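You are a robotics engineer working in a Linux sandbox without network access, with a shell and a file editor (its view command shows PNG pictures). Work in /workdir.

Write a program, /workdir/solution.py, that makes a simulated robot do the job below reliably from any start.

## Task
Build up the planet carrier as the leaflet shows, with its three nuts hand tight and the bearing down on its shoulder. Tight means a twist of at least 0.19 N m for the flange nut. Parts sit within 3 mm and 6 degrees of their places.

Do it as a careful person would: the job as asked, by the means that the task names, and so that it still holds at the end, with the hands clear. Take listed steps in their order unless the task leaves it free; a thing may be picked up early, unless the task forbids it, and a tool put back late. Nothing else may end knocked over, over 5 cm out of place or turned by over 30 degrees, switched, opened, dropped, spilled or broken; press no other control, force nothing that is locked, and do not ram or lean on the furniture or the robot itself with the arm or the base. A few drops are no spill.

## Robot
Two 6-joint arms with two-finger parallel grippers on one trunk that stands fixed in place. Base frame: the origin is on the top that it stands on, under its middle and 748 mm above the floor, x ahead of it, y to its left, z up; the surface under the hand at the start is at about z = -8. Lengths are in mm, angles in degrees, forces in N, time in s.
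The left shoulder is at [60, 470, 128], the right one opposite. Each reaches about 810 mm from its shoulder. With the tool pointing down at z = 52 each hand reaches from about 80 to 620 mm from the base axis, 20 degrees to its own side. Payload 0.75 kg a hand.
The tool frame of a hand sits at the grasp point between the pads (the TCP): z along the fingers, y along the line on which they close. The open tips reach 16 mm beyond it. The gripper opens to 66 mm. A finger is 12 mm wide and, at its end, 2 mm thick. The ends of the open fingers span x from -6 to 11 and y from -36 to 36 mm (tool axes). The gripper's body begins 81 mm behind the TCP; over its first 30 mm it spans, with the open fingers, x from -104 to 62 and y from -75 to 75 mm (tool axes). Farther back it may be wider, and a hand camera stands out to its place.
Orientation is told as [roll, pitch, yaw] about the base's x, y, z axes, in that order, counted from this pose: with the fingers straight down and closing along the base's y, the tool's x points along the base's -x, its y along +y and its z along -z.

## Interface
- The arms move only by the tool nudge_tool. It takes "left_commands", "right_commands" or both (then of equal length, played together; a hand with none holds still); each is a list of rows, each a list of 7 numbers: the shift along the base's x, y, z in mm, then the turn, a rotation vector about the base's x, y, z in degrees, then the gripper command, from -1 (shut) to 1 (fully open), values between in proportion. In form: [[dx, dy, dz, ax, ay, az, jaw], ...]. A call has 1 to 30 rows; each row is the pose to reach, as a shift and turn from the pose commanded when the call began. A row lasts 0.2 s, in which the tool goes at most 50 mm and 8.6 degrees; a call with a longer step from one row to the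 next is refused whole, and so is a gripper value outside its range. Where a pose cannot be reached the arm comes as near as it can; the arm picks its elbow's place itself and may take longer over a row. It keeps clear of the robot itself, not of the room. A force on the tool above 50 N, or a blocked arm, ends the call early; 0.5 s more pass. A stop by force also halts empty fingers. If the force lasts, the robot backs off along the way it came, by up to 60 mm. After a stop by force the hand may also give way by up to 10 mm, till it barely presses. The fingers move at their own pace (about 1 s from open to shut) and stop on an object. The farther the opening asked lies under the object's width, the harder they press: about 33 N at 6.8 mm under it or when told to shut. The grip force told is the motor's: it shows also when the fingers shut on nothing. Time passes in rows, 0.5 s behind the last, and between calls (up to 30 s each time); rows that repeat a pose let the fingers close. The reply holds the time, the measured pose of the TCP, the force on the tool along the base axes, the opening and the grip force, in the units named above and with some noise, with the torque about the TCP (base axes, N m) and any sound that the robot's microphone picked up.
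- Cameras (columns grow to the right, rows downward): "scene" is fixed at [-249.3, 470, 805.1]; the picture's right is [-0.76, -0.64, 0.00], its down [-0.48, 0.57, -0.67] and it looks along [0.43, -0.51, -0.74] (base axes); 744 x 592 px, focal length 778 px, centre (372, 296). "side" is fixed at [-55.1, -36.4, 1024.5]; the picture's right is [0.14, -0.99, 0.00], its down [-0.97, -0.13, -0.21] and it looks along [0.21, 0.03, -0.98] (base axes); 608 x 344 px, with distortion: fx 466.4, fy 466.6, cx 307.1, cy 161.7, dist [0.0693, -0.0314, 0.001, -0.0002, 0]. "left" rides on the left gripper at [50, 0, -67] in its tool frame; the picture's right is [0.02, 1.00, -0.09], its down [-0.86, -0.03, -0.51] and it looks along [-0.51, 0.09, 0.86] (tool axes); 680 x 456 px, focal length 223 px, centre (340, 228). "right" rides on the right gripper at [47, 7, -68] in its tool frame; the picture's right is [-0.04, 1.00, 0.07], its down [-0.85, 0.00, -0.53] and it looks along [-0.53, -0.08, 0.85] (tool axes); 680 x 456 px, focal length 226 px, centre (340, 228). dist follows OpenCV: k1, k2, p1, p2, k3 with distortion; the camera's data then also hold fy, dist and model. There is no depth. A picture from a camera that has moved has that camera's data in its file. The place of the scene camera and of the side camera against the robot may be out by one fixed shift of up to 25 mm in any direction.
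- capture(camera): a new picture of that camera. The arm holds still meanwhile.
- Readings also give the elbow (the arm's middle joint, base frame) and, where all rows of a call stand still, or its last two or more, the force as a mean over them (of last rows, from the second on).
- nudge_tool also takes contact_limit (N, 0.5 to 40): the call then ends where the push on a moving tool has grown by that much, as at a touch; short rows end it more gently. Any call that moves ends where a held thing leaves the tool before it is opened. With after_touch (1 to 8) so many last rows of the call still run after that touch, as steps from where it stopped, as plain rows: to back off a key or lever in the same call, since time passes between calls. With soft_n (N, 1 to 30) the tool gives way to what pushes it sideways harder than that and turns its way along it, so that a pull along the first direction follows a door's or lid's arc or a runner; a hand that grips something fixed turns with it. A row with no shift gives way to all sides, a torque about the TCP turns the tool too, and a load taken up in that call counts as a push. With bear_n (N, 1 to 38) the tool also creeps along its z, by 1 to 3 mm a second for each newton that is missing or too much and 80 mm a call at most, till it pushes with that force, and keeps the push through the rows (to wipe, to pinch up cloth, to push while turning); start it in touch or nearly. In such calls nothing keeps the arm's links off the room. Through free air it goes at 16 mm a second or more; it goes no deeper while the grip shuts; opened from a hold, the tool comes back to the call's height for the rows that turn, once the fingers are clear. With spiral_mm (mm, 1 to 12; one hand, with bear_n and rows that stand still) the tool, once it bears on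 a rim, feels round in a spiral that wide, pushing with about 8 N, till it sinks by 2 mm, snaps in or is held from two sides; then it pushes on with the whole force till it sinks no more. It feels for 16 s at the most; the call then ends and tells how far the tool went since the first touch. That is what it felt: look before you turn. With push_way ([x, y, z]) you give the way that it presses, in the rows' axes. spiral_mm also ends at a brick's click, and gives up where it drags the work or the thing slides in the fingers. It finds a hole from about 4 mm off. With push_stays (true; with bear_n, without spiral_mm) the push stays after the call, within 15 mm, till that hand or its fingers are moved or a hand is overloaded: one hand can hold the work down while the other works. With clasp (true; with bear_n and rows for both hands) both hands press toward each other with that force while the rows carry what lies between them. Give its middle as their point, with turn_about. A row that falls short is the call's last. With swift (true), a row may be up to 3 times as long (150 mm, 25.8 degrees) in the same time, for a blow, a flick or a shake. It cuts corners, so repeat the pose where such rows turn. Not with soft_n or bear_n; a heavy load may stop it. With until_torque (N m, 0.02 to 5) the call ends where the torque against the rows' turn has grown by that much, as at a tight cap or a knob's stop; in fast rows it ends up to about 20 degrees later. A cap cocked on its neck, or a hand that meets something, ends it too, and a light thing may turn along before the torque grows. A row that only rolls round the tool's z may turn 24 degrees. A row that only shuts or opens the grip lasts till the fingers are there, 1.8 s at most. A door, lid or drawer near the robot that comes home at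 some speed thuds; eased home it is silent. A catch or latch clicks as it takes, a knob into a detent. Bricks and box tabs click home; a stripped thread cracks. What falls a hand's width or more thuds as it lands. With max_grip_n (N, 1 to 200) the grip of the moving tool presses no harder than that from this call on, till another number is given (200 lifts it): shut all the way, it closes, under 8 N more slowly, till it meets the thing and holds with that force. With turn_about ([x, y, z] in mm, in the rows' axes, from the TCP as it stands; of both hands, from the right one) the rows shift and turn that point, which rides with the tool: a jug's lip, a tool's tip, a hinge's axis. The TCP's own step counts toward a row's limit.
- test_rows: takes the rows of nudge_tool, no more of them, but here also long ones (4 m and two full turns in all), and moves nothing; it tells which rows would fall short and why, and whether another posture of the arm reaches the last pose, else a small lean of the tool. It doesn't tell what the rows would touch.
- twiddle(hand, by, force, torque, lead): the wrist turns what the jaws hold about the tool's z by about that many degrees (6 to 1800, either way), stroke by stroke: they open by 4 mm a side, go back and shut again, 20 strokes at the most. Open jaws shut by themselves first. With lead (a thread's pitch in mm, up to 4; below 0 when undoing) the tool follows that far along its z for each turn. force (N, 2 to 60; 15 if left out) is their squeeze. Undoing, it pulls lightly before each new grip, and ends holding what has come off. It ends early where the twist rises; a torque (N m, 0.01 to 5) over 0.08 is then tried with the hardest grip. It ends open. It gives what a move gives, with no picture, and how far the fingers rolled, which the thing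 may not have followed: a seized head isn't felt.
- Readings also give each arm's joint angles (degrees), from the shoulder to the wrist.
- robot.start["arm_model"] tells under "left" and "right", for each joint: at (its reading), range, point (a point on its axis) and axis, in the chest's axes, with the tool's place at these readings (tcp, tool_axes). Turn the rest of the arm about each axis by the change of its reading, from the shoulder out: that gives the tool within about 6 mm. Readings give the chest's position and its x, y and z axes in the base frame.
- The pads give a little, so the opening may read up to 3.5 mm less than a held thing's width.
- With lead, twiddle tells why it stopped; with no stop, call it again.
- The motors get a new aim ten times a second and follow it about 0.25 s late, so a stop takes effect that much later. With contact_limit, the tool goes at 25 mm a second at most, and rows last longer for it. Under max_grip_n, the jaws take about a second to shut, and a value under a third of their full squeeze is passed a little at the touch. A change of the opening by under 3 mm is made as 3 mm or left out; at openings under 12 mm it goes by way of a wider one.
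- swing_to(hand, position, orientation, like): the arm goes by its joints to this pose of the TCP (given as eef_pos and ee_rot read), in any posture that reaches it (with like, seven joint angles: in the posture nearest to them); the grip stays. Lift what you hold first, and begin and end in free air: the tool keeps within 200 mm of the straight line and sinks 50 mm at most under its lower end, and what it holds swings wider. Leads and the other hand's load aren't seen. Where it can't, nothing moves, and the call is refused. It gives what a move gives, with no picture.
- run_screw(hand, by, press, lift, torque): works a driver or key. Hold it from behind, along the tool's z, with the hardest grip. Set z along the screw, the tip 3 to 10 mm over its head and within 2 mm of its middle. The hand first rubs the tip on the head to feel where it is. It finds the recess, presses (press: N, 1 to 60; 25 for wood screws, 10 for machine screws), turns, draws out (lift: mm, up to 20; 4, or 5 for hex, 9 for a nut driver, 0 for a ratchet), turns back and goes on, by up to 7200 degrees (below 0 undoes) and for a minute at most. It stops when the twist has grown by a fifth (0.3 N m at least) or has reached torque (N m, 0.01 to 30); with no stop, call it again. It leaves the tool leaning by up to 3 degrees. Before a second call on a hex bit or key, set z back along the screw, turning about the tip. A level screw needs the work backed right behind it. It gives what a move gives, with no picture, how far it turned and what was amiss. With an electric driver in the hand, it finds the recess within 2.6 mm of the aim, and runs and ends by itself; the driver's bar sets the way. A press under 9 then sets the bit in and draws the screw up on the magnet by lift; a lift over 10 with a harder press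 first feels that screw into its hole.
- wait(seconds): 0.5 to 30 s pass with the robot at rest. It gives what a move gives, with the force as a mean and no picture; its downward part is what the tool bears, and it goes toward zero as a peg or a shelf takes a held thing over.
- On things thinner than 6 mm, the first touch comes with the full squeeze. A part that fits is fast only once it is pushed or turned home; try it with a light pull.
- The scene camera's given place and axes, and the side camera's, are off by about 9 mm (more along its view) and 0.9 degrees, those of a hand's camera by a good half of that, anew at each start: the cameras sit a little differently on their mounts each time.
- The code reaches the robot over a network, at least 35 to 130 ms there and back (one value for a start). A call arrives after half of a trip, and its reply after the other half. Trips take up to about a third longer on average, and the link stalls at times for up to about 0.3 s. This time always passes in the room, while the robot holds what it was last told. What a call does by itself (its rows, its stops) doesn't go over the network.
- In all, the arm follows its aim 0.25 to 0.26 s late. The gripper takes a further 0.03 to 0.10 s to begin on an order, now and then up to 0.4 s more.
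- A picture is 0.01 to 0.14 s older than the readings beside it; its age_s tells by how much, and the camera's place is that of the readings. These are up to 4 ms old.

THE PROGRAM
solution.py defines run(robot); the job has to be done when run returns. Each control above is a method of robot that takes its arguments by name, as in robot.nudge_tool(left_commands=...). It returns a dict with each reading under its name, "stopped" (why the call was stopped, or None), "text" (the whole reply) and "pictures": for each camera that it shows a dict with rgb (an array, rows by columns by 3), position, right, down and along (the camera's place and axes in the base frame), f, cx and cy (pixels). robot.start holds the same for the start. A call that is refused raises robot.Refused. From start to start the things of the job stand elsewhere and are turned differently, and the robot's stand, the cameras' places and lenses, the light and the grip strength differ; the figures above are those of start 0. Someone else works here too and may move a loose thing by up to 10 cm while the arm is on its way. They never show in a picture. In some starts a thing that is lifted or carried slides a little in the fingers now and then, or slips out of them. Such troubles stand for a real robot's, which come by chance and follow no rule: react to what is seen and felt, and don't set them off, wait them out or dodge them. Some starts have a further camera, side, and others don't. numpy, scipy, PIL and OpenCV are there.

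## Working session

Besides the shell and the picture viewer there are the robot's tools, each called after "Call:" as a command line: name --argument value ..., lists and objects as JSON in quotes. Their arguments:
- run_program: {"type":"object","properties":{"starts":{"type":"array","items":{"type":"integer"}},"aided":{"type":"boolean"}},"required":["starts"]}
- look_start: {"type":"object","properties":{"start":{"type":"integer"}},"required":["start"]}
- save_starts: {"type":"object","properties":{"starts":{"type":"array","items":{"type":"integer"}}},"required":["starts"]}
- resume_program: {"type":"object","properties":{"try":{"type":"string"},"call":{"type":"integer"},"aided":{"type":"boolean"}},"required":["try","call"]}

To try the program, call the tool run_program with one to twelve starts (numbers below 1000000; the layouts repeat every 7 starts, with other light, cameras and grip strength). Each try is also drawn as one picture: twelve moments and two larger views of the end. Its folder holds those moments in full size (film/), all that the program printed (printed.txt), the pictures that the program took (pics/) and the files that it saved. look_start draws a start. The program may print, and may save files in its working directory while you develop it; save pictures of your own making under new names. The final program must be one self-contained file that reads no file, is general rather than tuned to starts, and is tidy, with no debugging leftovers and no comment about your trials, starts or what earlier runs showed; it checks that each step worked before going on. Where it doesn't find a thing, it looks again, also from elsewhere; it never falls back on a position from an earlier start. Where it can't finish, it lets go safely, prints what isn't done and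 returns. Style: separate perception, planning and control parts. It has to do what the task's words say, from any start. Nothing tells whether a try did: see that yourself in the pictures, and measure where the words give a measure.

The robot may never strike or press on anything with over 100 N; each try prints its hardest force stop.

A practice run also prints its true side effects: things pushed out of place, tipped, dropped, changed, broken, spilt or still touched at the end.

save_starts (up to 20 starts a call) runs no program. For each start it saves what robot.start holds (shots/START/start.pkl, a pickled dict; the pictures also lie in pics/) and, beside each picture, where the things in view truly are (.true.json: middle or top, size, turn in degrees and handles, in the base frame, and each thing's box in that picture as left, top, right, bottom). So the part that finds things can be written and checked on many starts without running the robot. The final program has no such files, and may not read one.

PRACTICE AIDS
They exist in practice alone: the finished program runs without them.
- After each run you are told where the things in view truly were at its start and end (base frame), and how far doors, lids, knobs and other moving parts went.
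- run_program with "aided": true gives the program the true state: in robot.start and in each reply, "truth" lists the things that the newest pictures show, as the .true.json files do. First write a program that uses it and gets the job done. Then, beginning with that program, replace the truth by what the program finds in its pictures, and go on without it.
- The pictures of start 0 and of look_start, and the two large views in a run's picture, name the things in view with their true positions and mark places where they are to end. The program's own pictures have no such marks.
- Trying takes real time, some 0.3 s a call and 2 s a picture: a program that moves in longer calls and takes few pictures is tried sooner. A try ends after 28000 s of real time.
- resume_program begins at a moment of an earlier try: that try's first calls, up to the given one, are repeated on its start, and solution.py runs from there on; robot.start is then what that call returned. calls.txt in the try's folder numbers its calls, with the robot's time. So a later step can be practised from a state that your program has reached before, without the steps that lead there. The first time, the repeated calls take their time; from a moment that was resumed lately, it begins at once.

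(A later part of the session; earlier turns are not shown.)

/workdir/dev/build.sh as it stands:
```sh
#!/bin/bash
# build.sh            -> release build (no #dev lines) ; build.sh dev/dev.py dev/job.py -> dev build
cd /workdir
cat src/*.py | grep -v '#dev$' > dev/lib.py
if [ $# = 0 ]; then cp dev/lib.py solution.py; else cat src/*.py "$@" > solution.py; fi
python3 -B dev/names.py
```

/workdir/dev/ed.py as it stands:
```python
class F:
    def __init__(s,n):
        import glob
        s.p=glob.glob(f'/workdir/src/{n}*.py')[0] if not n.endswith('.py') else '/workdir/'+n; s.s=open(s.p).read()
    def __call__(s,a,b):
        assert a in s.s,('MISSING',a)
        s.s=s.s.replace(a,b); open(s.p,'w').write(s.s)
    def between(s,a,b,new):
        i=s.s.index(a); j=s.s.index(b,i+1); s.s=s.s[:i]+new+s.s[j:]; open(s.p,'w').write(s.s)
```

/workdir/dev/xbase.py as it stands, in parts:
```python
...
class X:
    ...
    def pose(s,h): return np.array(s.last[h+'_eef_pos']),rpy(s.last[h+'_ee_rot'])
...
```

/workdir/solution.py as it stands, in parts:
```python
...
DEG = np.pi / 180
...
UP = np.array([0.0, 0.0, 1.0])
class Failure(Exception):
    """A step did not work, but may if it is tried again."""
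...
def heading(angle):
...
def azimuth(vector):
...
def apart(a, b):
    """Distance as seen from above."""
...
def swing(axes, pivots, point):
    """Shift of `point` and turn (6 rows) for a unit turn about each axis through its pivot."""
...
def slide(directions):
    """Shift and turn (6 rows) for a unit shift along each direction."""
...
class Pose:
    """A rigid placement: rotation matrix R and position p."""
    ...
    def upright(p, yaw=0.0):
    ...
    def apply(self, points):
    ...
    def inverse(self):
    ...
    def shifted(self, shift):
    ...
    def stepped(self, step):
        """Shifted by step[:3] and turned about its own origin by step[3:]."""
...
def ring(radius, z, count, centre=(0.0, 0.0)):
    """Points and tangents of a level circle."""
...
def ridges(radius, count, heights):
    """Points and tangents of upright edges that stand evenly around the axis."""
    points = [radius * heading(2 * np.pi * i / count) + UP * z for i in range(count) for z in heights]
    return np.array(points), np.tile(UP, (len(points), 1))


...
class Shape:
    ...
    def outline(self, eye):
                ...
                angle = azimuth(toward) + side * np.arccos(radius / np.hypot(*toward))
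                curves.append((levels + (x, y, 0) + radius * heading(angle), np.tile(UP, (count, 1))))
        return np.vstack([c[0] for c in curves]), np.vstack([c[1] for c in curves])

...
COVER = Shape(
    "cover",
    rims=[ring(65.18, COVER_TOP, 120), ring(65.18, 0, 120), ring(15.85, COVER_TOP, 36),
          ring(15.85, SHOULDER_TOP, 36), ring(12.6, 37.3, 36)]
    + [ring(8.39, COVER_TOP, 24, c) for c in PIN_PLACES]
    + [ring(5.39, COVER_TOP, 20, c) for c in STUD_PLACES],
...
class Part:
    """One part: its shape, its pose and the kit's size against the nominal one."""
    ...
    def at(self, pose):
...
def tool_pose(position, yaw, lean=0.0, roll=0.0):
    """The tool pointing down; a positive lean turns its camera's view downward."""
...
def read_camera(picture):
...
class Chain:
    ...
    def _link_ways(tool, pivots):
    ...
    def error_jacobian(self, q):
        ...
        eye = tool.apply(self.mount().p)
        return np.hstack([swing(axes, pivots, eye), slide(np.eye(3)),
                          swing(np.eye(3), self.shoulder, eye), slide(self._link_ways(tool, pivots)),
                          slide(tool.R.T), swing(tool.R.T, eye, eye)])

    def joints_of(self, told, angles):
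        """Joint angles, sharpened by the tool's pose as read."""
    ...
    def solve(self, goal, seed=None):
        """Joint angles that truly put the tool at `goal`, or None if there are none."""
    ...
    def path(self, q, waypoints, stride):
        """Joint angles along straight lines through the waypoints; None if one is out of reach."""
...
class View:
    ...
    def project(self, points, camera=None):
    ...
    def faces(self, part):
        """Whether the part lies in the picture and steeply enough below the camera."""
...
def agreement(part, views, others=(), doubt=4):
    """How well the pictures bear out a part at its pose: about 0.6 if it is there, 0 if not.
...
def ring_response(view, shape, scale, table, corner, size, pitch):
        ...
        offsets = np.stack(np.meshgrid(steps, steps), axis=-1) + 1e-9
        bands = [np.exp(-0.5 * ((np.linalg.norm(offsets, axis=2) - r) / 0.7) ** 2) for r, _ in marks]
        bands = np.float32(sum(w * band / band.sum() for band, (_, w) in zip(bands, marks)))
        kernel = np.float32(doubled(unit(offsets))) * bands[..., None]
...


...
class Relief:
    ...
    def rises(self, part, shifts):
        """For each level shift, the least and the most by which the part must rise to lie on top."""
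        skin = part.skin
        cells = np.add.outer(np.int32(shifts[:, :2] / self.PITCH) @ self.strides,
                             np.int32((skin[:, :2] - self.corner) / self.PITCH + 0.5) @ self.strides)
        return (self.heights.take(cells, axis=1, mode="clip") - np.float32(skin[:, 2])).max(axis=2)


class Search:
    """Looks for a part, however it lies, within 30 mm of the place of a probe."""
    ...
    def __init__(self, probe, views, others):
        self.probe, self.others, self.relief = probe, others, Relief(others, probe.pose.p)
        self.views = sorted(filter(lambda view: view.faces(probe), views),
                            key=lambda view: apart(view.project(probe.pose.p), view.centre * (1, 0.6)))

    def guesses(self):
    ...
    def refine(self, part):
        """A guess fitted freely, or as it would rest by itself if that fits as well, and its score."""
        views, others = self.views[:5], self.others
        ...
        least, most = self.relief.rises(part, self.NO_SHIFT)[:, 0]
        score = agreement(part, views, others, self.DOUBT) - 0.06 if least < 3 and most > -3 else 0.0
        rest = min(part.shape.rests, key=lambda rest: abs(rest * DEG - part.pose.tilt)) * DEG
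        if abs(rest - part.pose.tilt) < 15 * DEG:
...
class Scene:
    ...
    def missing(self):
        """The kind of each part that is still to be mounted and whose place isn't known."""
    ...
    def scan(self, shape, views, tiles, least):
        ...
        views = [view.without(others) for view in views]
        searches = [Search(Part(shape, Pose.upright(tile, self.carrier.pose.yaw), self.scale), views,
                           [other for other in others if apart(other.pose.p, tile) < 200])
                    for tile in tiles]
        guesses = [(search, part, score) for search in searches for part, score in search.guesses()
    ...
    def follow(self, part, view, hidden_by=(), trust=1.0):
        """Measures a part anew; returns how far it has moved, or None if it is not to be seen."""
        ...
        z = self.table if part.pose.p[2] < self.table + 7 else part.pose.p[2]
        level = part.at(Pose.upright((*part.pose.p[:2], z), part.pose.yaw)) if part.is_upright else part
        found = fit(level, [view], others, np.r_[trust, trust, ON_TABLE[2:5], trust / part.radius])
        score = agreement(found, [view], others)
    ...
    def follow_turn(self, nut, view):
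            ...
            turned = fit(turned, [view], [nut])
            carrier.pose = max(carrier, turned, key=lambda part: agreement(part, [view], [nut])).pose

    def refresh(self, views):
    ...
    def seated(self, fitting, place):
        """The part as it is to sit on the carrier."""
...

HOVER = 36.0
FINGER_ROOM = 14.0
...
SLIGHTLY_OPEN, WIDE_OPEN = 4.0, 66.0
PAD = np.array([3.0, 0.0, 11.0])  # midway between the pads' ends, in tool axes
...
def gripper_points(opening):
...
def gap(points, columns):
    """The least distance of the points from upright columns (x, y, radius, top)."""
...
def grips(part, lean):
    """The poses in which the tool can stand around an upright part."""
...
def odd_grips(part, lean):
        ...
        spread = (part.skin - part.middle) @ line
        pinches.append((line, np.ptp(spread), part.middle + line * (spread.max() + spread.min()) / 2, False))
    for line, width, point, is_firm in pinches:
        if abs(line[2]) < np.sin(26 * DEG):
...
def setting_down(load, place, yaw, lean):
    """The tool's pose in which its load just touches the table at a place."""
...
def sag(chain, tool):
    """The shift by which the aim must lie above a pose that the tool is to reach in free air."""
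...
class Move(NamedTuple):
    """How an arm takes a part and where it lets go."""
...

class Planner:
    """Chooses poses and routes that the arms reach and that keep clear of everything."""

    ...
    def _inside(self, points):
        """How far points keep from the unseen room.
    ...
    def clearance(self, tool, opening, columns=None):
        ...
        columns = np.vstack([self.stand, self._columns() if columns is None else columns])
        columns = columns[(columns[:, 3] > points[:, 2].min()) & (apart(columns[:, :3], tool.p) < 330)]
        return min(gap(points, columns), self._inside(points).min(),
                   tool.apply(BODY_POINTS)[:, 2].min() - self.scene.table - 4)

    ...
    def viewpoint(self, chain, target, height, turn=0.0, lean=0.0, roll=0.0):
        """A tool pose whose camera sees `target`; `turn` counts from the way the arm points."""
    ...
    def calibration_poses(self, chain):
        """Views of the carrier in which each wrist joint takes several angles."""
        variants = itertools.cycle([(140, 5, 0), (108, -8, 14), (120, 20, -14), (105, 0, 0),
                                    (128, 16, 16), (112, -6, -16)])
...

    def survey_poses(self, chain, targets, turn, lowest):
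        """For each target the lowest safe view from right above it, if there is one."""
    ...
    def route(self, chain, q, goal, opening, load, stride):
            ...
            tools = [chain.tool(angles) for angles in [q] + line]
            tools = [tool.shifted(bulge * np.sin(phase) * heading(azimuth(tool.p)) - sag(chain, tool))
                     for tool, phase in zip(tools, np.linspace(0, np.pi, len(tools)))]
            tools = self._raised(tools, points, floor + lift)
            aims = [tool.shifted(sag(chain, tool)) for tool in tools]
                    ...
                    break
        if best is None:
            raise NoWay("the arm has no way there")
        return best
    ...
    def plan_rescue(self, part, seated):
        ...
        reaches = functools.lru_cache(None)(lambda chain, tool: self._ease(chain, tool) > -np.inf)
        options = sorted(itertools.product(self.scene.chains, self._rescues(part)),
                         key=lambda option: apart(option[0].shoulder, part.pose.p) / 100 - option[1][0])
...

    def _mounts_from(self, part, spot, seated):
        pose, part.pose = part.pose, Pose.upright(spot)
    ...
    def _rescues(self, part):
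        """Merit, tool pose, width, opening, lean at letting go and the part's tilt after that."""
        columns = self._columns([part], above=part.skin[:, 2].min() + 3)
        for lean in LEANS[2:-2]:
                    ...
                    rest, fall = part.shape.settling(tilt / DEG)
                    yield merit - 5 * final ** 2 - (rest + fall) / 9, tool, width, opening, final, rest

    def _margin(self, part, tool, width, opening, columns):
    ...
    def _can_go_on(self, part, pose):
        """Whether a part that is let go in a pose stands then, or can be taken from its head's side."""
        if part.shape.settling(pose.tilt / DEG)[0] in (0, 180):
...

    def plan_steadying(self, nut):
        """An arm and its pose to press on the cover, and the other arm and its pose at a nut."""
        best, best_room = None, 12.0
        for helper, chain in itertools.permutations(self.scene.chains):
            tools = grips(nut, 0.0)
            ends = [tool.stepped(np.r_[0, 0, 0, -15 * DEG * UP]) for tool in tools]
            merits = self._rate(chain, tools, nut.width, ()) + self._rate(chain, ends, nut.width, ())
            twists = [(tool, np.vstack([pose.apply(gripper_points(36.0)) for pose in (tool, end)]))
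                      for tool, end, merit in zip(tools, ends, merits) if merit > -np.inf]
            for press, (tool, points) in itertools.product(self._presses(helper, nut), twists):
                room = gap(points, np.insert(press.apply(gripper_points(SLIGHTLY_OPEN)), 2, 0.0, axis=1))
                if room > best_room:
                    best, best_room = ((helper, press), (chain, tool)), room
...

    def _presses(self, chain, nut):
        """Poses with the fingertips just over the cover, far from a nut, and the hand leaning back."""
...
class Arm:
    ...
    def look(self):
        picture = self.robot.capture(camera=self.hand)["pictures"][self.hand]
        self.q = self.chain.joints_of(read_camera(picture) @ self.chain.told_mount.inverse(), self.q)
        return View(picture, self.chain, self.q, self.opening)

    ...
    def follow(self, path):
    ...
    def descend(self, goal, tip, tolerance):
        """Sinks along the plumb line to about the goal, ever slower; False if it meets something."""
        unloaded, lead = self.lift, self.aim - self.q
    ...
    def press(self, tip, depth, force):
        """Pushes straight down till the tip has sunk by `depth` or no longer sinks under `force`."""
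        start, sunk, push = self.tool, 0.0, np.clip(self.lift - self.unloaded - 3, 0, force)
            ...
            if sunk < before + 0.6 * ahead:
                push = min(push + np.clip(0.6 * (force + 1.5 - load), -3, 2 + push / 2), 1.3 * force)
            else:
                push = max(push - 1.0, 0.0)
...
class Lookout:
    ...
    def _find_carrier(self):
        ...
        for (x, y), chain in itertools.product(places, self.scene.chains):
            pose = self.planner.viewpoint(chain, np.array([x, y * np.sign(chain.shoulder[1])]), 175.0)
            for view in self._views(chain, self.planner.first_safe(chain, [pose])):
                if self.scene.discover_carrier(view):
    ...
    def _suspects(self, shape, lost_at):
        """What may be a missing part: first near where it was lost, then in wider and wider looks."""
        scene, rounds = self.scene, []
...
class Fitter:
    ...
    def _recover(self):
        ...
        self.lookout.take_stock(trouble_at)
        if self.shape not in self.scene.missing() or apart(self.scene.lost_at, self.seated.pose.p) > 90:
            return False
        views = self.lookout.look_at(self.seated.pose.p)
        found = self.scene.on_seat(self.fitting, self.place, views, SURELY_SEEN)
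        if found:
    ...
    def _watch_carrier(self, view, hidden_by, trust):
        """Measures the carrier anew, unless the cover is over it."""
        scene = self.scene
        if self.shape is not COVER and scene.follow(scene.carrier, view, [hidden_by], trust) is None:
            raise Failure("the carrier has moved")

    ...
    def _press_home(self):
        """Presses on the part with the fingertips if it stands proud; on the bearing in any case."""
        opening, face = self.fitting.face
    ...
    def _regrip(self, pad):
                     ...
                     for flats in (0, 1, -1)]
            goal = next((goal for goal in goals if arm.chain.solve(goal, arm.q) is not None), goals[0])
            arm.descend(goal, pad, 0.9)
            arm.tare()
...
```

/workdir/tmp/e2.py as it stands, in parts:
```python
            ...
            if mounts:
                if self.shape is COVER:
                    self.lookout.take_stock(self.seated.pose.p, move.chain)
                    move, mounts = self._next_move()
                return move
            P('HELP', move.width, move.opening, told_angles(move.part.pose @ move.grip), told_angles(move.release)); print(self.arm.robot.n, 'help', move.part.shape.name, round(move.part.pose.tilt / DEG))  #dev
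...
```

```bash
cd /workdir && cp -r src tmp/src_ctx8a && python3 - <<'E'
import sys; sys.path.insert(0,'dev')
from ed import F
f=F('10')
f('''    points = [radius * heading(2 * np.pi * i / count) + UP * z for i in range(count) for z in heights]
''','''    points = [radius * heading(2 * np.pi * i / count) + UP * z
              for i in range(count) for z in heights]
''')
f('''                curves.append((levels + (x, y, 0) + radius * heading(angle), np.tile(UP, (count, 1))))
''','''                foot = (x, y, 0) + radius * heading(angle)
                curves.append((foot + levels, np.tile(UP, (count, 1))))
''')
f=F('20')
f('''        return np.hstack([swing(axes, pivots, eye), slide(np.eye(3)),
                          swing(np.eye(3), self.shoulder, eye), slide(self._link_ways(tool, pivots)),
                          slide(tool.R.T), swing(tool.R.T, eye, eye)])
''','''        return np.hstack([swing(axes, pivots, eye),
                          slide(np.eye(3)), swing(np.eye(3), self.shoulder, eye),
                          slide(self._link_ways(tool, pivots)),
                          slide(tool.R.T), swing(tool.R.T, eye, eye)])
''')
f=F('30')
f('''        bands = [np.exp(-0.5 * ((np.linalg.norm(offsets, axis=2) - r) / 0.7) ** 2) for r, _ in marks]
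''','''        radii = np.linalg.norm(offsets, axis=2)
        bands = [np.exp(-0.5 * ((radii - r) / 0.7) ** 2) for r, _ in marks]
''')
f=F('40')
f('''        """For each level shift, the least and the most by which the part must rise to lie on top."""
        skin = part.skin
        cells = np.add.outer(np.int32(shifts[:, :2] / self.PITCH) @ self.strides,
                             np.int32((skin[:, :2] - self.corner) / self.PITCH + 0.5) @ self.strides)
''','''        """For each level shift, the least and the most that the part must rise to lie on top."""
        skin = part.skin
        under = np.int32((skin[:, :2] - self.corner) / self.PITCH + 0.5) @ self.strides
        cells = np.add.outer(np.int32(shifts[:, :2] / self.PITCH) @ self.strides, under)
''')
f('''        self.views = sorted(filter(lambda view: view.faces(probe), views),
                            key=lambda view: apart(view.project(probe.pose.p), view.centre * (1, 0.6)))
''','''        self.views = [view for view in views if view.faces(probe)]
        self.views.sort(key=lambda view: apart(view.project(probe.pose.p), view.centre * (1, 0.6)))
''')
f('''"""A guess fitted freely, or as it would rest by itself if that fits as well, and its score."""''','''"""A guess fitted freely, or as it rests by itself if that fits as well, and its score."""''')
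f('''        score = agreement(part, views, others, self.DOUBT) - 0.06 if least < 3 and most > -3 else 0.0
''','''        is_propped = least < 3 and most > -3
        score = agreement(part, views, others, self.DOUBT) - 0.06 if is_propped else 0.0
''')
f('''        searches = [Search(Part(shape, Pose.upright(tile, self.carrier.pose.yaw), self.scale), views,
                           [other for other in others if apart(other.pose.p, tile) < 200])
''','''        searches = [Search(Part(shape, Pose.upright(tile, self.carrier.pose.yaw), self.scale),
                           views, [other for other in others if apart(other.pose.p, tile) < 200])
''')
f('''        level = part.at(Pose.upright((*part.pose.p[:2], z), part.pose.yaw)) if part.is_upright else part
''','''        standing = Pose.upright((*part.pose.p[:2], z), part.pose.yaw)
        level = part.at(standing) if part.is_upright else part
''')
f('''            carrier.pose = max(carrier, turned, key=lambda part: agreement(part, [view], [nut])).pose
''','''            if agreement(turned, [view], [nut]) > agreement(carrier, [view], [nut]):
                carrier.pose = turned.pose
''')
f=F('50')
f('''        pinches.append((line, np.ptp(spread), part.middle + line * (spread.max() + spread.min()) / 2, False))
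''','''        midway = part.middle + line * (spread.max() + spread.min()) / 2
        pinches.append((line, np.ptp(spread), midway, False))
''')
f('''        columns = columns[(columns[:, 3] > points[:, 2].min()) & (apart(columns[:, :3], tool.p) < 330)]
        return min(gap(points, columns), self._inside(points).min(),
''','''        near = (columns[:, 3] > points[:, 2].min()) & (apart(columns[:, :3], tool.p) < 330)
        return min(gap(points, columns[near]), self._inside(points).min(),
''')
f.between('''        variants = itertools.cycle(''','''    def survey_poses''','''        target = self.scene.carrier.pose.p
        variants = itertools.cycle([(140, 5, 0), (108, -8, 14), (120, 20, -14), (105, 0, 0),
                                    (128, 16, 16), (112, -6, -16)])
        for turn, (height, lean, roll) in zip(np.linspace(-120, 120, 18), variants):
            yield from self.first_safe(chain, (
                self.viewpoint(chain, target, height + more, turn * DEG, lean * DEG, roll * DEG)
                for more in (0, 20)))

''')
f('''            tools = [tool.shifted(bulge * np.sin(phase) * heading(azimuth(tool.p)) - sag(chain, tool))
                     for tool, phase in zip(tools, np.linspace(0, np.pi, len(tools)))]
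''','''            arc = bulge * np.sin(np.linspace(0, np.pi, len(tools)))
            tools = [tool.shifted(out * heading(azimuth(tool.p)) - sag(chain, tool))
                     for tool, out in zip(tools, arc)]
''')
f('''class Planner:
''','''class Rescue(NamedTuple):
    """A way to take a part that can't be mounted as it lies, and to tip it before letting go."""
    merit: float
    tool: Pose
    width: float
    opening: float
    lean: float  # of the tool as it lets go
    rest: float  # the part's tilt after that, in degrees


class Planner:
''')
f.between('''        options = sorted(itertools.product(self.scene.chains, self._rescues(part)),''','''    def _mounts_from''','''        options = list(itertools.product(self.scene.chains, self._rescues(part)))
        options.sort(key=lambda pair: apart(pair[0].shoulder, part.pose.p) / 100 - pair[1].merit)
        hopeless = set()
        for chain, (_, tool, width, opening, lean, rest) in options:
            if not reaches(chain, tool):
                continue
            load = part.at(tool.inverse() @ part.pose)
            kind = (chain, lean, rest, setting_down(load, np.zeros(3), 0.0, lean).p[2] // 4)
            if kind not in hopeless:
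                release = self._release(chain, part, load, width, lean, spots)
                if release:
                    return Move(chain, part, width, opening, load.pose.inverse(), release)
                hopeless.add(kind)
        return None

''')
f('''        """Merit, tool pose, width, opening, lean at letting go and the part's tilt after that."""
''','')
f('''                    yield merit - 5 * final ** 2 - (rest + fall) / 9, tool, width, opening, final, rest
''','''                    cost = 5 * final ** 2 + (rest + fall) / 9
                    yield Rescue(merit - cost, tool, width, opening, final, rest)
''')
f('''"""Whether a part that is let go in a pose stands then, or can be taken from its head's side."""''','''"""Whether a part let go in a pose stands then, or can be taken from its head's side."""''')
import re
f.s=re.sub(r'(?m)^(    # ---- .*?) -+$',lambda m:(m.group(1)+' ').ljust(100,'-'),f.s)
f.between('''    def plan_steadying(self, nut):''','''        if best is None:
            raise Failure("there is no room''','''    def plan_steadying(self, nut):
        """An arm and its pose to press on the cover, and the other arm and its pose at a nut."""
        best, best_room = None, 12.0
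        for helper, chain in itertools.permutations(self.scene.chains):
            twists = list(self._twists(chain, nut))
            for press in self._presses(helper, nut):
                columns = np.insert(press.apply(gripper_points(SLIGHTLY_OPEN)), 2, 0.0, axis=1)
                for tool, swept in twists:
                    room = gap(swept, columns)
                    if room > best_room:
                        best, best_room = ((helper, press), (chain, tool)), room
''')
i=f.s.index('    def _presses(self, chain, nut):')
f.s=f.s[:i]+'''    def _twists(self, chain, nut):
        """Poses from which an arm can turn a nut a little, with the points that its hand sweeps."""
        for tool in grips(nut, 0.0):
            ends = [tool, tool.stepped(np.r_[0, 0, 0, -15 * DEG * UP])]
            if self._rate(chain, ends, nut.width, ()).min() > -np.inf:
                yield tool, np.vstack([end.apply(gripper_points(36.0)) for end in ends])

    def _presses(self, chain, nut):
        """Poses with the fingertips just over the cover's rim, the hand leaning away from a nut."""
        carrier, tools = self.scene.carrier, []
        for point in ring(0.8 * carrier.radius, nut.pose.p[2] + 14, 18, carrier.pose.p[:2])[0]:
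            ways = azimuth(point - chain.shoulder) + np.radians([-70, -50, -30, 30, 50, 70])
            for way, turn in itertools.product(ways, np.radians([0, 50, -50, 100, -100])):
                if (nut.pose.p - point) @ heading(way) > 45:
                    tool = tool_pose((0, 0, 0), way, -60 * DEG) @ Pose.upright((0, 0, 0), turn)
                    tools.append(tool.shifted(point - tool.apply(PAD)))
        return list(itertools.compress(tools, self._rate(chain, tools, 0.0, ()) > -np.inf))
'''
f('HOVER = 36.0','HOVER = 36.0')
f=F('60')
f('''        self.q = self.chain.joints_of(read_camera(picture) @ self.chain.told_mount.inverse(), self.q)
''','''        told = read_camera(picture) @ self.chain.told_mount.inverse()
        self.q = self.chain.joints_of(told, self.q)
''')
f('''"""Sinks along the plumb line to about the goal, ever slower; False if it meets something."""''','''"""Sinks along the plumb line to the goal, ever slower; False if it meets something."""''')
f('''"""Pushes straight down till the tip has sunk by `depth` or no longer sinks under `force`."""''','''"""Pushes straight down till the tip has sunk by `depth` or stands still under `force`."""''')
f('''                push = min(push + np.clip(0.6 * (force + 1.5 - load), -3, 2 + push / 2), 1.3 * force)
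''','''                more = np.clip(0.6 * (force + 1.5 - load), -3, 2 + push / 2)
                push = min(push + more, 1.3 * force)
''')
f=F('70')
f('''            pose = self.planner.viewpoint(chain, np.array([x, y * np.sign(chain.shoulder[1])]), 175.0)
''','''            pose = self.planner.viewpoint(chain, np.r_[x, y * np.sign(chain.shoulder[1])], 175.0)
''')
f('''"""What may be a missing part: first near where it was lost, then in wider and wider looks."""''','''"""What may be a missing part: first near where it was lost, then in ever wider looks."""''')
f('''        if self.shape not in self.scene.missing() or apart(self.scene.lost_at, self.seated.pose.p) > 90:
            return False
        views = self.lookout.look_at(self.seated.pose.p)
''','''        seat = self.seated.pose.p
        if self.shape not in self.scene.missing() or apart(self.scene.lost_at, seat) > 90:
            return False
        views = self.lookout.look_at(seat)
''')
f('''        scene = self.scene
        if self.shape is not COVER and scene.follow(scene.carrier, view, [hidden_by], trust) is None:
            raise''','''        if self.shape is COVER:
            return
        if self.scene.follow(self.scene.carrier, view, [hidden_by], trust) is None:
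            raise''')
f('''"""Presses on the part with the fingertips if it stands proud; on the bearing in any case."""''','''"""Presses on the part with the fingertips if it stands proud; on the bearing always."""''')
f('''            goal = next((goal for goal in goals if arm.chain.solve(goal, arm.q) is not None), goals[0])
''','''            goal = min(goals, key=lambda goal: arm.chain.solve(goal, arm.q) is None)
''')
E
dev/build.sh; awk 'length>100' solution.py; wc solution.py; python3 tmp/t51.py 1 | cut -c1-100; python3 tmp/feas.py 1 2
```

```text
  2361  12525 109195 solution.py
1 [265. -22.] l gap [49. 49.] clear [26. 31.] jstep [22. 22.] minq4 32 [-107.   44.  144.] [-99.  42
1 [182. -44.] l gap [54. 45.] clear [14. 31.] jstep [9. 9.] minq4 59 [ 82.  57. 125.] [ 78.  59. 132
1 [ 243. -105.] r gap [53. 49.] clear [17. 17.] jstep [ 8. 10.] minq4 37 [-104.   39. -126.] [ -96. 
1 cal9 sv10 h126 L173 cal14 sv10 h126 L161 pin l/8 shift:l/24o13 t0 r shift:l/16o13 t0 r bush r l l/8 gear r l l/8 cover r nut r[330] r[324] shift:r/16o14 t0 r[325] bearing r L81 27s
2 cal12 sv10 h123 L38 cal11 sv10 h123 L114 pin l l l bush l l l gear l l {r209 q-61} l cover r nut r[179] r[325] shift:r/32(c4,4,r38,42)o14 t0 r[330] bearing r L12 16s
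```

```bash
cd /workdir && dev/build.sh dev/dev.py dev/job.py && du -sh runs && df -h . | tail -1
```

```text
8.2G	runs
/dev/vda        252G   11G   71G  13% /
```

Call:
run_program --starts '[52,53,54,55,56,57,58,59,60,61]' --aided true

```text
start 52: the program ran to its end; ended at 1158 s after 703 calls; force stops 0; side effects: none; picture: runs/027_start52/film.png
truly, at the start (base frame, mm): planet pin middle [206.0, 202.0, 16.0], turned -106.0 degrees; flanged bush middle [77.0, 130.0, 7.0], turned -111.0 degrees; planet gear middle [242.0, 130.0, 6.0], turned -89.0 degrees; planet pin middle [38.0, 158.0, 16.0], turned -100.0 degrees; flanged bush middle [118.0, 213.0, 7.0], turned -64.0 degrees; planet gear middle [277.0, 230.0, 6.0], turned -96.0 degrees; planet pin middle [87.0, 299.0, 16.0], turned -85.0 degrees; flanged bush middle [315.0, 282.0, 7.0], turned -97.0 degrees; planet gear middle [236.0, 326.0, 6.0], turned -74.0 degrees; carrier cover middle [188.0, -174.0, 14.0], turned -88.0 degrees; blue-sealed bearing middle [209.0, -387.0, 1.0], turned -74.0 degrees; flange nut middle [53.0, -119.0, 2.0], turned -112.0 degrees; flange nut middle [-4.0, -199.0, 2.0], turned -67.0 degrees; flange nut middle [55.0, -308.0, 2.0], turned -83.0 degrees; leaflet middle [462.0, -23.0, 136.0], turned -80.0 degrees; planet carrier middle [201.0, -19.0, 24.0], turned -67.0 degrees
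truly, at the end (base frame, mm): planet pin middle [236.0, -3.0, 18.0], turned -116.0 degrees; flanged bush middle [236.0, -4.0, 20.0], turned -120.0 degrees; planet gear middle [242.0, 130.0, 6.0], turned -89.0 degrees; planet pin middle [174.0, -13.0, 16.0], turned -172.0 degrees; flanged bush middle [174.0, 11.0, 27.0], turned -108.0 degrees; planet gear middle [277.0, 230.0, 6.0], turned -96.0 degrees; planet pin middle [196.0, -56.0, 18.0], turned -34.0 degrees; flanged bush middle [315.0, 282.0, 7.0], turned -97.0 degrees; planet gear middle [236.0, 326.0, 6.0], turned -74.0 degrees; carrier cover middle [188.0, -174.0, 14.0], turned -88.0 degrees; blue-sealed bearing middle [209.0, -387.0, 1.0], turned -74.0 degrees; flange nut middle [53.0, -119.0, 2.0], turned -112.0 degrees; flange nut middle [-4.0, -199.0, 2.0], turned -67.0 degrees; flange nut middle [55.0, -308.0, 2.0], turned -83.0 degrees; planet carrier middle [201.0, -18.0, 24.0], turned -67.0 degrees; leaflet middle [462.0, -23.0, 136.0], turned -80.0 degrees
only 14
378 the bush is gone
459 retry bush
492 the bush is not on its seat
Stopped, because a bush is nowhere to be seen. Not mounted: 1 x cover, 1 x bearing, 3 x gear, 2 x bush, 3 x nut.

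start 53: the program ran to its end; ended at 1685 s after 1332 calls; force stops 0; side effects: none; picture: runs/027_start53/film.png
truly, at the start (base frame, mm): planet pin middle [59.0, 129.0, 11.0], turned -76.0 degrees; flanged bush middle [20.0, 106.0, 3.0], turned -58.0 degrees; planet gear middle [215.0, 135.0, 1.0], turned -67.0 degrees; planet pin middle [66.0, 188.0, 11.0], turned -100.0 degrees; flanged bush middle [166.0, 206.0, 3.0], turned -52.0 degrees; planet gear middle [272.0, 273.0, 1.0], turned -101.0 degrees; planet pin middle [73.0, 260.0, 11.0], turned -92.0 degrees; flanged bush middle [108.0, 300.0, 3.0], turned -80.0 degrees; planet gear middle [180.0, 371.0, 1.0], turned -130.0 degrees; carrier cover middle [207.0, -210.0, 9.0], turned -81.0 degrees; blue-sealed bearing middle [316.0, -318.0, -3.0], turned -51.0 degrees; flange nut middle [132.0, -88.0, -3.0], turned -97.0 degrees; flange nut middle [21.0, -229.0, -3.0], turned -48.0 degrees; flange nut middle [56.0, -206.0, -3.0], turned -44.0 degrees; leaflet middle [457.0, 44.0, 132.0], turned -98.0 degrees; planet carrier middle [223.0, -6.0, 20.0], turned -132.0 degrees
truly, at the end (base frame, mm): planet pin middle [256.0, -37.0, 13.0], turned -94.0 degrees; flanged bush middle [190.0, -20.0, 16.0], turned -71.0 degrees; planet gear middle [256.0, -36.0, 18.0], turned -117.0 degrees; planet pin middle [237.0, 29.0, 13.0], turned -55.0 degrees; flanged bush middle [256.0, -36.0, 16.0], turned -95.0 degrees; planet gear middle [237.0, 28.0, 18.0], turned -59.0 degrees; planet pin middle [190.0, -20.0, 13.0], turned -85.0 degrees; flanged bush middle [237.0, 28.0, 16.0], turned -55.0 degrees; planet gear middle [190.0, -20.0, 18.0], turned -171.0 degrees; carrier cover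 middle [228.0, -9.0, 48.0], turned -14.0 degrees; blue-sealed bearing middle [228.0, -10.0, 56.0], turned -144.0 degrees; flange nut middle [275.0, 4.0, 41.0], turned 30.0 degrees; flange nut middle [216.0, -58.0, 41.0], turned 93.0 degrees; flange nut middle [192.0, 25.0, 41.0], turned 153.0 degrees; planet carrier middle [228.0, -10.0, 20.0], turned -134.0 degrees; leaflet middle [457.0, 44.0, 132.0], turned -98.0 degrees
396 help bush 0
399 the bush is gone
tamp gear 14.9
tamp gear 10.2
twist 0.29
twist 0.31
twist 0.31
tamp bearing 11.4
The carrier is built up.

start 54: the program ran to its end; ended at 1682 s after 1370 calls; force stops 0; side effects: none; picture: runs/027_start54/film.png
truly, at the start (base frame, mm): planet pin middle [74.0, 164.0, 16.0], turned -116.0 degrees; flanged bush middle [226.0, 139.0, 6.0], turned -114.0 degrees; planet gear middle [300.0, 132.0, 5.0], turned -80.0 degrees; planet pin middle [74.0, 220.0, 16.0], turned -96.0 degrees; flanged bush middle [0.0, 213.0, 6.0], turned -68.0 degrees; planet gear middle [299.0, 252.0, 5.0], turned -86.0 degrees; planet pin middle [177.0, 230.0, 16.0], turned -98.0 degrees; flanged bush middle [74.0, 314.0, 6.0], turned -44.0 degrees; planet gear middle [178.0, 384.0, 5.0], turned -71.0 degrees; carrier cover middle [262.0, -213.0, 14.0], turned -49.0 degrees; blue-sealed bearing middle [319.0, -336.0, 0.0], turned -115.0 degrees; flange nut middle [85.0, -39.0, 0.0], turned -84.0 degrees; flange nut middle [29.0, -179.0, 0.0], turned -86.0 degrees; flange nut middle [40.0, -224.0, 0.0], turned -92.0 degrees; leaflet middle [492.0, 93.0, 126.0], turned -81.0 degrees; planet carrier middle [213.0, 14.0, 25.0], turned -95.0 degrees
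truly, at the end (base frame, mm): planet pin middle [198.0, 41.0, 18.0], turned -160.0 degrees; flanged bush middle [259.0, -1.0, 21.0], turned -128.0 degrees; planet gear middle [259.0, -1.0, 23.0], turned -73.0 degrees; planet pin middle [192.0, -33.0, 18.0], turned -62.0 degrees; flanged bush middle [199.0, 41.0, 21.0], turned -92.0 degrees; planet gear middle [198.0, 41.0, 23.0], turned -3.0 degrees; planet pin middle [259.0, -1.0, 18.0], turned -112.0 degrees; flanged bush middle [192.0, -33.0, 21.0], turned -17.0 degrees; planet gear middle [192.0, -34.0, 23.0], turned -73.0 degrees; carrier cover middle [216.0, 2.0, 55.0], turned 25.0 degrees; blue-sealed bearing middle [216.0, 2.0, 64.0], turned 151.0 degrees; flange nut middle [240.0, -47.0, 48.0], turned -75.0 degrees; flange nut middle [248.0, 47.0, 48.0], turned -74.0 degrees; flange nut middle [163.0, 6.0, 48.0], turned -134.0 degrees; planet carrier middle [217.0, 2.0, 25.0], turned -95.0 degrees; leaflet middle [492.0, 93.0, 126.0], turned -81.0 degrees
tamp gear 14.3
675 the arm stopped in row 5 (right hand): the held thing left the tool; t
twist 0.29
twist 0.31
1083 help nut 0
twist 0.29
tamp bearing 0.1
The carrier is built up.

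start 55: the program ran to its end; ended at 1579 s after 1303 calls; force stops 0; side effects: none; picture: runs/027_start55/film.png
truly, at the start (base frame, mm): planet pin middle [72.0, 182.0, 16.0], turned -97.0 degrees; flanged bush middle [188.0, 120.0, 6.0], turned -78.0 degrees; planet gear middle [270.0, 146.0, 5.0], turned -85.0 degrees; planet pin middle [18.0, 145.0, 16.0], turned -72.0 degrees; flanged bush middle [126.0, 262.0, 6.0], turned -107.0 degrees; planet gear middle [270.0, 254.0, 5.0], turned -109.0 degrees; planet pin middle [93.0, 219.0, 16.0], turned -135.0 degrees; flanged bush middle [112.0, 324.0, 6.0], turned -75.0 degrees; planet gear middle [319.0, 343.0, 5.0], turned -48.0 degrees; carrier cover middle [248.0, -206.0, 14.0], turned -89.0 degrees; blue-sealed bearing middle [191.0, -341.0, 0.0], turned -95.0 degrees; flange nut middle [73.0, -130.0, 1.0], turned -95.0 degrees; flange nut middle [23.0, -129.0, 1.0], turned -123.0 degrees; flange nut middle [23.0, -180.0, 1.0], turned -128.0 degrees; leaflet middle [453.0, 61.0, 135.0], turned -93.0 degrees; planet carrier middle [175.0, -30.0, 24.0], turned -74.0 degrees
truly, at the end (base frame, mm): planet pin middle [213.0, -19.0, 18.0], turned -79.0 degrees; flanged bush middle [213.0, -19.0, 20.0], turned -81.0 degrees; planet gear middle [214.0, -18.0, 22.0], turned -91.0 degrees; planet pin middle [167.0, -71.0, 18.0], turned -65.0 degrees; flanged bush middle [145.0, -4.0, 20.0], turned -138.0 degrees; planet gear middle [145.0, -4.0, 22.0], turned -42.0 degrees; planet pin middle [145.0, -4.0, 18.0], turned -156.0 degrees; flanged bush middle [166.0, -71.0, 20.0], turned -35.0 degrees; planet gear middle [166.0, -71.0, 22.0], turned 101.0 degrees; carrier cover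 middle [175.0, -31.0, 53.0], turned -71.0 degrees; blue-sealed bearing middle [175.0, -32.0, 61.0], turned -56.0 degrees; flange nut middle [186.0, 19.0, 46.0], turned -86.0 degrees; flange nut middle [126.0, -47.0, 46.0], turned -142.0 degrees; flange nut middle [213.0, -66.0, 46.0], turned -143.0 degrees; planet carrier middle [175.0, -31.0, 24.0], turned -72.0 degrees; leaflet middle [453.0, 61.0, 135.0], turned -93.0 degrees
tamp gear 15.7
tamp gear 16.0
tamp gear 15.6
twist 0.34
twist 0.3
twist 0.34
tamp bearing 0.0
The carrier is built up.

start 56: the program ran to its end; ended at 1520 s after 1270 calls; force stops 0; side effects: none; picture: runs/027_start56/film.png
truly, at the start (base frame, mm): planet pin middle [13.0, 131.0, 15.0], turned -48.0 degrees; flanged bush middle [65.0, 132.0, 6.0], turned -73.0 degrees; planet gear middle [268.0, 180.0, 4.0], turned -90.0 degrees; planet pin middle [25.0, 200.0, 15.0], turned -117.0 degrees; flanged bush middle [164.0, 147.0, 6.0], turned -113.0 degrees; planet gear middle [240.0, 276.0, 4.0], turned -117.0 degrees; planet pin middle [83.0, 243.0, 15.0], turned -98.0 degrees; flanged bush middle [142.0, 235.0, 6.0], turned -108.0 degrees; planet gear middle [272.0, 342.0, 4.0], turned -28.0 degrees; carrier cover middle [206.0, -212.0, 13.0], turned -66.0 degrees; blue-sealed bearing middle [185.0, -370.0, -1.0], turned -119.0 degrees; flange nut middle [17.0, -185.0, -1.0], turned -105.0 degrees; flange nut middle [71.0, -242.0, -1.0], turned -97.0 degrees; flange nut middle [68.0, -292.0, -1.0], turned -85.0 degrees; planet carrier middle [183.0, -40.0, 25.0], turned -130.0 degrees; leaflet middle [485.0, 49.0, 129.0], turned -82.0 degrees
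truly, at the end (base frame, mm): planet pin middle [142.0, -55.0, 18.0], turned 49.0 degrees; flanged bush middle [191.0, 4.0, 21.0], turned -63.0 degrees; planet gear middle [217.0, -67.0, 22.0], turned -115.0 degrees; planet pin middle [217.0, -68.0, 18.0], turned -79.0 degrees; flanged bush middle [217.0, -67.0, 21.0], turned -148.0 degrees; planet gear middle [191.0, 4.0, 22.0], turned -90.0 degrees; planet pin middle [191.0, 4.0, 18.0], turned -81.0 degrees; flanged bush middle [142.0, -55.0, 21.0], turned -110.0 degrees; planet gear middle [142.0, -55.0, 22.0], turned -24.0 degrees; carrier cover middle [183.0, -39.0, 56.0], turned -9.0 degrees; blue-sealed bearing middle [183.0, -39.0, 66.0], turned -78.0 degrees; flange nut middle [236.0, -20.0, 49.0], turned 159.0 degrees; flange nut middle [140.0, -3.0, 49.0], turned -140.0 degrees; flange nut middle [174.0, -94.0, 49.0], turned -83.0 degrees; planet carrier middle [183.0, -39.0, 25.0], turned -130.0 degrees; leaflet middle [485.0, 49.0, 129.0], turned -82.0 degrees
590 the arm stopped in row 14 (left hand): the held thing left the tool; t
twist 0.36
twist 0.29
twist 0.33
tamp bearing 1.6
The carrier is built up.

start 57: the program ran to its end; ended at 2049 s after 1648 calls; force stops 0; side effects: none; picture: runs/027_start57/film.png
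truly, at the start (base frame, mm): planet pin middle [77.0, 27.0, 17.0], turned -42.0 degrees; flanged bush middle [149.0, 44.0, 8.0], turned -101.0 degrees; planet gear middle [273.0, 51.0, 7.0], turned -43.0 degrees; planet pin middle [197.0, 217.0, 17.0], turned -94.0 degrees; flanged bush middle [104.0, 110.0, 8.0], turned -68.0 degrees; planet gear middle [281.0, 183.0, 7.0], turned -81.0 degrees; planet pin middle [39.0, 90.0, 17.0], turned -62.0 degrees; flanged bush middle [7.0, 217.0, 8.0], turned -81.0 degrees; planet gear middle [178.0, 269.0, 7.0], turned -17.0 degrees; carrier cover middle [295.0, -251.0, 15.0], turned -59.0 degrees; blue-sealed bearing middle [216.0, -459.0, 2.0], turned -51.0 degrees; flange nut middle [54.0, -96.0, 2.0], turned -101.0 degrees; flange nut middle [33.0, -261.0, 2.0], turned -54.0 degrees; flange nut middle [120.0, -237.0, 2.0], turned -95.0 degrees; planet carrier middle [230.0, -57.0, 25.0], turned -105.0 degrees; leaflet middle [522.0, -101.0, 127.0], turned -92.0 degrees
truly, at the end (base frame, mm): planet pin middle [203.0, -84.0, 18.0], turned -56.0 degrees; flanged bush middle [269.0, -67.0, 21.0], turned -117.0 degrees; planet gear middle [268.0, -68.0, 23.0], turned 177.0 degrees; planet pin middle [268.0, -67.0, 18.0], turned 29.0 degrees; flanged bush middle [222.0, -19.0, 21.0], turned -3.0 degrees; planet gear middle [222.0, -19.0, 23.0], turned -15.0 degrees; planet pin middle [222.0, -19.0, 18.0], turned -111.0 degrees; flanged bush middle [203.0, -84.0, 21.0], turned 151.0 degrees; planet gear middle [203.0, -84.0, 23.0], turned 177.0 degrees; carrier cover middle [231.0, -56.0, 53.0], turned 14.0 degrees; blue-sealed bearing middle [231.0, -56.0, 61.0], turned 15.0 degrees; flange nut middle [243.0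, -105.0, 46.0], turned 53.0 degrees; flange nut middle [184.0, -43.0, 46.0], turned 173.0 degrees; flange nut middle [266.0, -23.0, 46.0], turned 52.0 degrees; planet carrier middle [231.0, -57.0, 25.0], turned -106.0 degrees; leaflet middle [522.0, -101.0, 127.0], turned -92.0 degrees
145 help pin 0
275 help pin 0
tamp gear 16.2
tamp gear 15.4
tamp gear 16.3
twist 0.3
1142 retry nut
twist 0.28
twist 0.33
1309 help nut 0
twist 0.27
twist 0.3
tamp bearing 9.2
The carrier is built up.

start 58: the program ran to its end; ended at 1785 s after 1448 calls; force stops 0; side effects: none; picture: runs/027_start58/film.png
truly, at the start (base frame, mm): planet pin middle [41.0, 150.0, 15.0], turned -67.0 degrees; flanged bush middle [128.0, 170.0, 5.0], turned -100.0 degrees; planet gear middle [232.0, 158.0, 4.0], turned -69.0 degrees; planet pin middle [62.0, 198.0, 15.0], turned -106.0 degrees; flanged bush middle [113.0, 236.0, 5.0], turned -108.0 degrees; planet gear middle [170.0, 266.0, 4.0], turned -87.0 degrees; planet pin middle [2.0, 231.0, 15.0], turned -112.0 degrees; flanged bush middle [92.0, 291.0, 5.0], turned -117.0 degrees; planet gear middle [250.0, 384.0, 4.0], turned -37.0 degrees; carrier cover middle [205.0, -234.0, 13.0], turned -73.0 degrees; blue-sealed bearing middle [271.0, -346.0, -1.0], turned -78.0 degrees; flange nut middle [8.0, -83.0, -1.0], turned -34.0 degrees; flange nut middle [24.0, -221.0, -1.0], turned -81.0 degrees; flange nut middle [76.0, -305.0, -1.0], turned -127.0 degrees; planet carrier middle [218.0, -6.0, 24.0], turned -99.0 degrees; leaflet middle [417.0, 145.0, 117.0], turned -72.0 degrees
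truly, at the end (base frame, mm): planet pin middle [208.0, 19.0, 17.0], turned 174.0 degrees; flanged bush middle [261.0, -30.0, 19.0], turned -114.0 degrees; planet gear middle [261.0, -30.0, 21.0], turned -86.0 degrees; planet pin middle [261.0, -30.0, 17.0], turned -97.0 degrees; flanged bush middle [208.0, 19.0, 19.0], turned -52.0 degrees; planet gear middle [208.0, 19.0, 21.0], turned -47.0 degrees; planet pin middle [192.0, -51.0, 17.0], turned -76.0 degrees; flanged bush middle [192.0, -51.0, 19.0], turned -103.0 degrees; planet gear middle [192.0, -51.0, 21.0], turned 6.0 degrees; carrier cover middle [221.0, -21.0, 53.0], turned -103.0 degrees; blue-sealed bearing middle [220.0, -21.0, 61.0], turned 171.0 degrees; flange nut middle [236.0, -71.0, 46.0], turned -14.0 degrees; flange nut middle [256.0, 17.0, 46.0], turned 164.0 degrees; flange nut middle [169.0, -9.0, 46.0], turned 108.0 degrees; leaflet middle [417.0, 145.0, 117.0], turned -72.0 degrees; planet carrier middle [220.0, -21.0, 24.0], turned -103.0 degrees
183 the arm stopped in row 5 (left hand): the held thing left the tool; th
205 help pin 90
tamp gear 14.0
tamp gear 13.9
twist 0.33
twist 0.36
1173 help nut 0
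twist 0.31
tamp bearing 12.9
The carrier is built up.

start 59: the program ran to its end; ended at 1816 s after 1434 calls; force stops 0; side effects: none; picture: runs/027_start59/film.png
truly, at the start (base frame, mm): planet pin middle [206.0, 202.0, 16.0], turned -106.0 degrees; flanged bush middle [77.0, 130.0, 7.0], turned -111.0 degrees; planet gear middle [242.0, 130.0, 6.0], turned -89.0 degrees; planet pin middle [38.0, 158.0, 16.0], turned -100.0 degrees; flanged bush middle [118.0, 213.0, 7.0], turned -64.0 degrees; planet gear middle [277.0, 230.0, 6.0], turned -96.0 degrees; planet pin middle [87.0, 299.0, 16.0], turned -85.0 degrees; flanged bush middle [315.0, 282.0, 7.0], turned -97.0 degrees; planet gear middle [236.0, 326.0, 6.0], turned -74.0 degrees; carrier cover middle [188.0, -174.0, 14.0], turned -88.0 degrees; blue-sealed bearing middle [209.0, -387.0, 1.0], turned -74.0 degrees; flange nut middle [53.0, -119.0, 2.0], turned -112.0 degrees; flange nut middle [-4.0, -199.0, 2.0], turned -67.0 degrees; flange nut middle [55.0, -308.0, 2.0], turned -83.0 degrees; leaflet middle [462.0, -23.0, 136.0], turned -80.0 degrees; planet carrier middle [201.0, -19.0, 24.0], turned -67.0 degrees
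truly, at the end (base frame, mm): planet pin middle [237.0, -3.0, 18.0], turned -122.0 degrees; flanged bush middle [171.0, 6.0, 20.0], turned -160.0 degrees; planet gear middle [237.0, -2.0, 22.0], turned -102.0 degrees; planet pin middle [171.0, 6.0, 18.0], turned -149.0 degrees; flanged bush middle [237.0, -2.0, 20.0], turned -62.0 degrees; planet gear middle [171.0, 6.0, 22.0], turned 8.0 degrees; planet pin middle [196.0, -55.0, 18.0], turned -36.0 degrees; flanged bush middle [197.0, -55.0, 20.0], turned 45.0 degrees; planet gear middle [197.0, -55.0, 22.0], turned -46.0 degrees; carrier cover middle [201.0, -17.0, 51.0], turned -67.0 degrees; blue-sealed bearing middle [201.0, -17.0, 59.0], turned -21.0 degrees; flange nut middle [208.0, 31.0, 45.0], turned 164.0 degrees; flange nut middle [157.0, -36.0, 45.0], turned 102.0 degrees; flange nut middle [240.0, -47.0, 45.0], turned -137.0 degrees; planet carrier middle [201.0, -17.0, 24.0], turned -68.0 degrees; leaflet middle [462.0, -23.0, 136.0], turned -80.0 degrees
288 the bush is gone
tamp gear 15.1
tamp gear 16.8
tamp gear 13.9
twist 0.3
1018 retry nut
twist 0.31
twist 0.31
tamp bearing 11.6
The carrier is built up.

start 60: the program ran to its end; ended at 1742 s after 1433 calls; force stops 0; side effects: none; picture: runs/027_start60/film.png
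truly, at the start (base frame, mm): planet pin middle [59.0, 129.0, 11.0], turned -76.0 degrees; flanged bush middle [20.0, 106.0, 3.0], turned -58.0 degrees; planet gear middle [215.0, 135.0, 1.0], turned -67.0 degrees; planet pin middle [66.0, 188.0, 11.0], turned -100.0 degrees; flanged bush middle [166.0, 206.0, 3.0], turned -52.0 degrees; planet gear middle [272.0, 273.0, 1.0], turned -101.0 degrees; planet pin middle [73.0, 260.0, 11.0], turned -92.0 degrees; flanged bush middle [108.0, 300.0, 3.0], turned -80.0 degrees; planet gear middle [180.0, 371.0, 1.0], turned -130.0 degrees; carrier cover middle [207.0, -210.0, 9.0], turned -81.0 degrees; blue-sealed bearing middle [316.0, -318.0, -3.0], turned -51.0 degrees; flange nut middle [132.0, -88.0, -3.0], turned -97.0 degrees; flange nut middle [21.0, -229.0, -3.0], turned -48.0 degrees; flange nut middle [56.0, -206.0, -3.0], turned -44.0 degrees; leaflet middle [457.0, 44.0, 132.0], turned -98.0 degrees; planet carrier middle [223.0, -6.0, 20.0], turned -132.0 degrees
truly, at the end (base frame, mm): planet pin middle [255.0, -35.0, 13.0], turned -87.0 degrees; flanged bush middle [189.0, -22.0, 16.0], turned 100.0 degrees; planet gear middle [255.0, -35.0, 18.0], turned -114.0 degrees; planet pin middle [233.0, 29.0, 13.0], turned -51.0 degrees; flanged bush middle [255.0, -35.0, 16.0], turned -96.0 degrees; planet gear middle [234.0, 29.0, 18.0], turned -56.0 degrees; planet pin middle [189.0, -22.0, 13.0], turned -82.0 degrees; flanged bush middle [233.0, 29.0, 16.0], turned -52.0 degrees; planet gear middle [189.0, -22.0, 18.0], turned -167.0 degrees; carrier cover middle [226.0, -9.0, 48.0], turned -131.0 degrees; blue-sealed bearing middle [226.0, -9.0, 56.0], turned -141.0 degrees; flange nut middle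 [273.0, 6.0, 41.0], turned 34.0 degrees; flange nut middle [216.0, -58.0, 41.0], turned 93.0 degrees; flange nut middle [188.0, 23.0, 41.0], turned 154.0 degrees; planet carrier middle [226.0, -10.0, 20.0], turned -131.0 degrees; leaflet middle [457.0, 44.0, 132.0], turned -98.0 degrees
387 help bush 0
tamp gear 11.8
tamp gear 15.1
726 retry gear
tamp gear 16.4
twist 0.34
twist 0.32
twist 0.35
tamp bearing 0.1
The carrier is built up.

start 61: the program ran to its end; ended at 1687 s after 1343 calls; force stops 0; side effects: none; picture: runs/027_start61/film.png
truly, at the start (base frame, mm): planet pin middle [74.0, 164.0, 16.0], turned -116.0 degrees; flanged bush middle [226.0, 139.0, 6.0], turned -114.0 degrees; planet gear middle [300.0, 132.0, 5.0], turned -80.0 degrees; planet pin middle [74.0, 220.0, 16.0], turned -96.0 degrees; flanged bush middle [0.0, 213.0, 6.0], turned -68.0 degrees; planet gear middle [299.0, 252.0, 5.0], turned -86.0 degrees; planet pin middle [177.0, 230.0, 16.0], turned -98.0 degrees; flanged bush middle [74.0, 314.0, 6.0], turned -44.0 degrees; planet gear middle [178.0, 384.0, 5.0], turned -71.0 degrees; carrier cover middle [262.0, -213.0, 14.0], turned -49.0 degrees; blue-sealed bearing middle [319.0, -336.0, 0.0], turned -115.0 degrees; flange nut middle [85.0, -39.0, 0.0], turned -84.0 degrees; flange nut middle [29.0, -179.0, 0.0], turned -86.0 degrees; flange nut middle [40.0, -224.0, 0.0], turned -92.0 degrees; leaflet middle [492.0, 93.0, 126.0], turned -81.0 degrees; planet carrier middle [213.0, 14.0, 25.0], turned -95.0 degrees
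truly, at the end (base frame, mm): planet pin middle [195.0, 53.0, 18.0], turned -123.0 degrees; flanged bush middle [255.0, 10.0, 21.0], turned -121.0 degrees; planet gear middle [255.0, 10.0, 23.0], turned -74.0 degrees; planet pin middle [189.0, -21.0, 18.0], turned -61.0 degrees; flanged bush middle [195.0, 53.0, 21.0], turned -91.0 degrees; planet gear middle [195.0, 52.0, 23.0], turned -1.0 degrees; planet pin middle [256.0, 10.0, 18.0], turned -105.0 degrees; flanged bush middle [189.0, -21.0, 21.0], turned -17.0 degrees; planet gear middle [188.0, -21.0, 23.0], turned -74.0 degrees; carrier cover middle [213.0, 13.0, 55.0], turned 25.0 degrees; blue-sealed bearing middle [213.0, 13.0, 64.0], turned 162.0 degrees; flange nut middle [236.0, -35.0, 48.0], turned -74.0 degrees; flange nut middle [244.0, 58.0, 48.0], turned 46.0 degrees; flange nut middle [159.0, 18.0, 48.0], turned -133.0 degrees; planet carrier middle [213.0, 14.0, 25.0], turned -95.0 degrees; leaflet middle [492.0, 93.0, 126.0], turned -81.0 degrees
tamp gear 12.8
tamp gear 13.9
685 help nut 0
twist 0.37
twist 0.3
1059 help nut 0
twist 0.37
tamp bearing 11.2
The carrier is built up.
```

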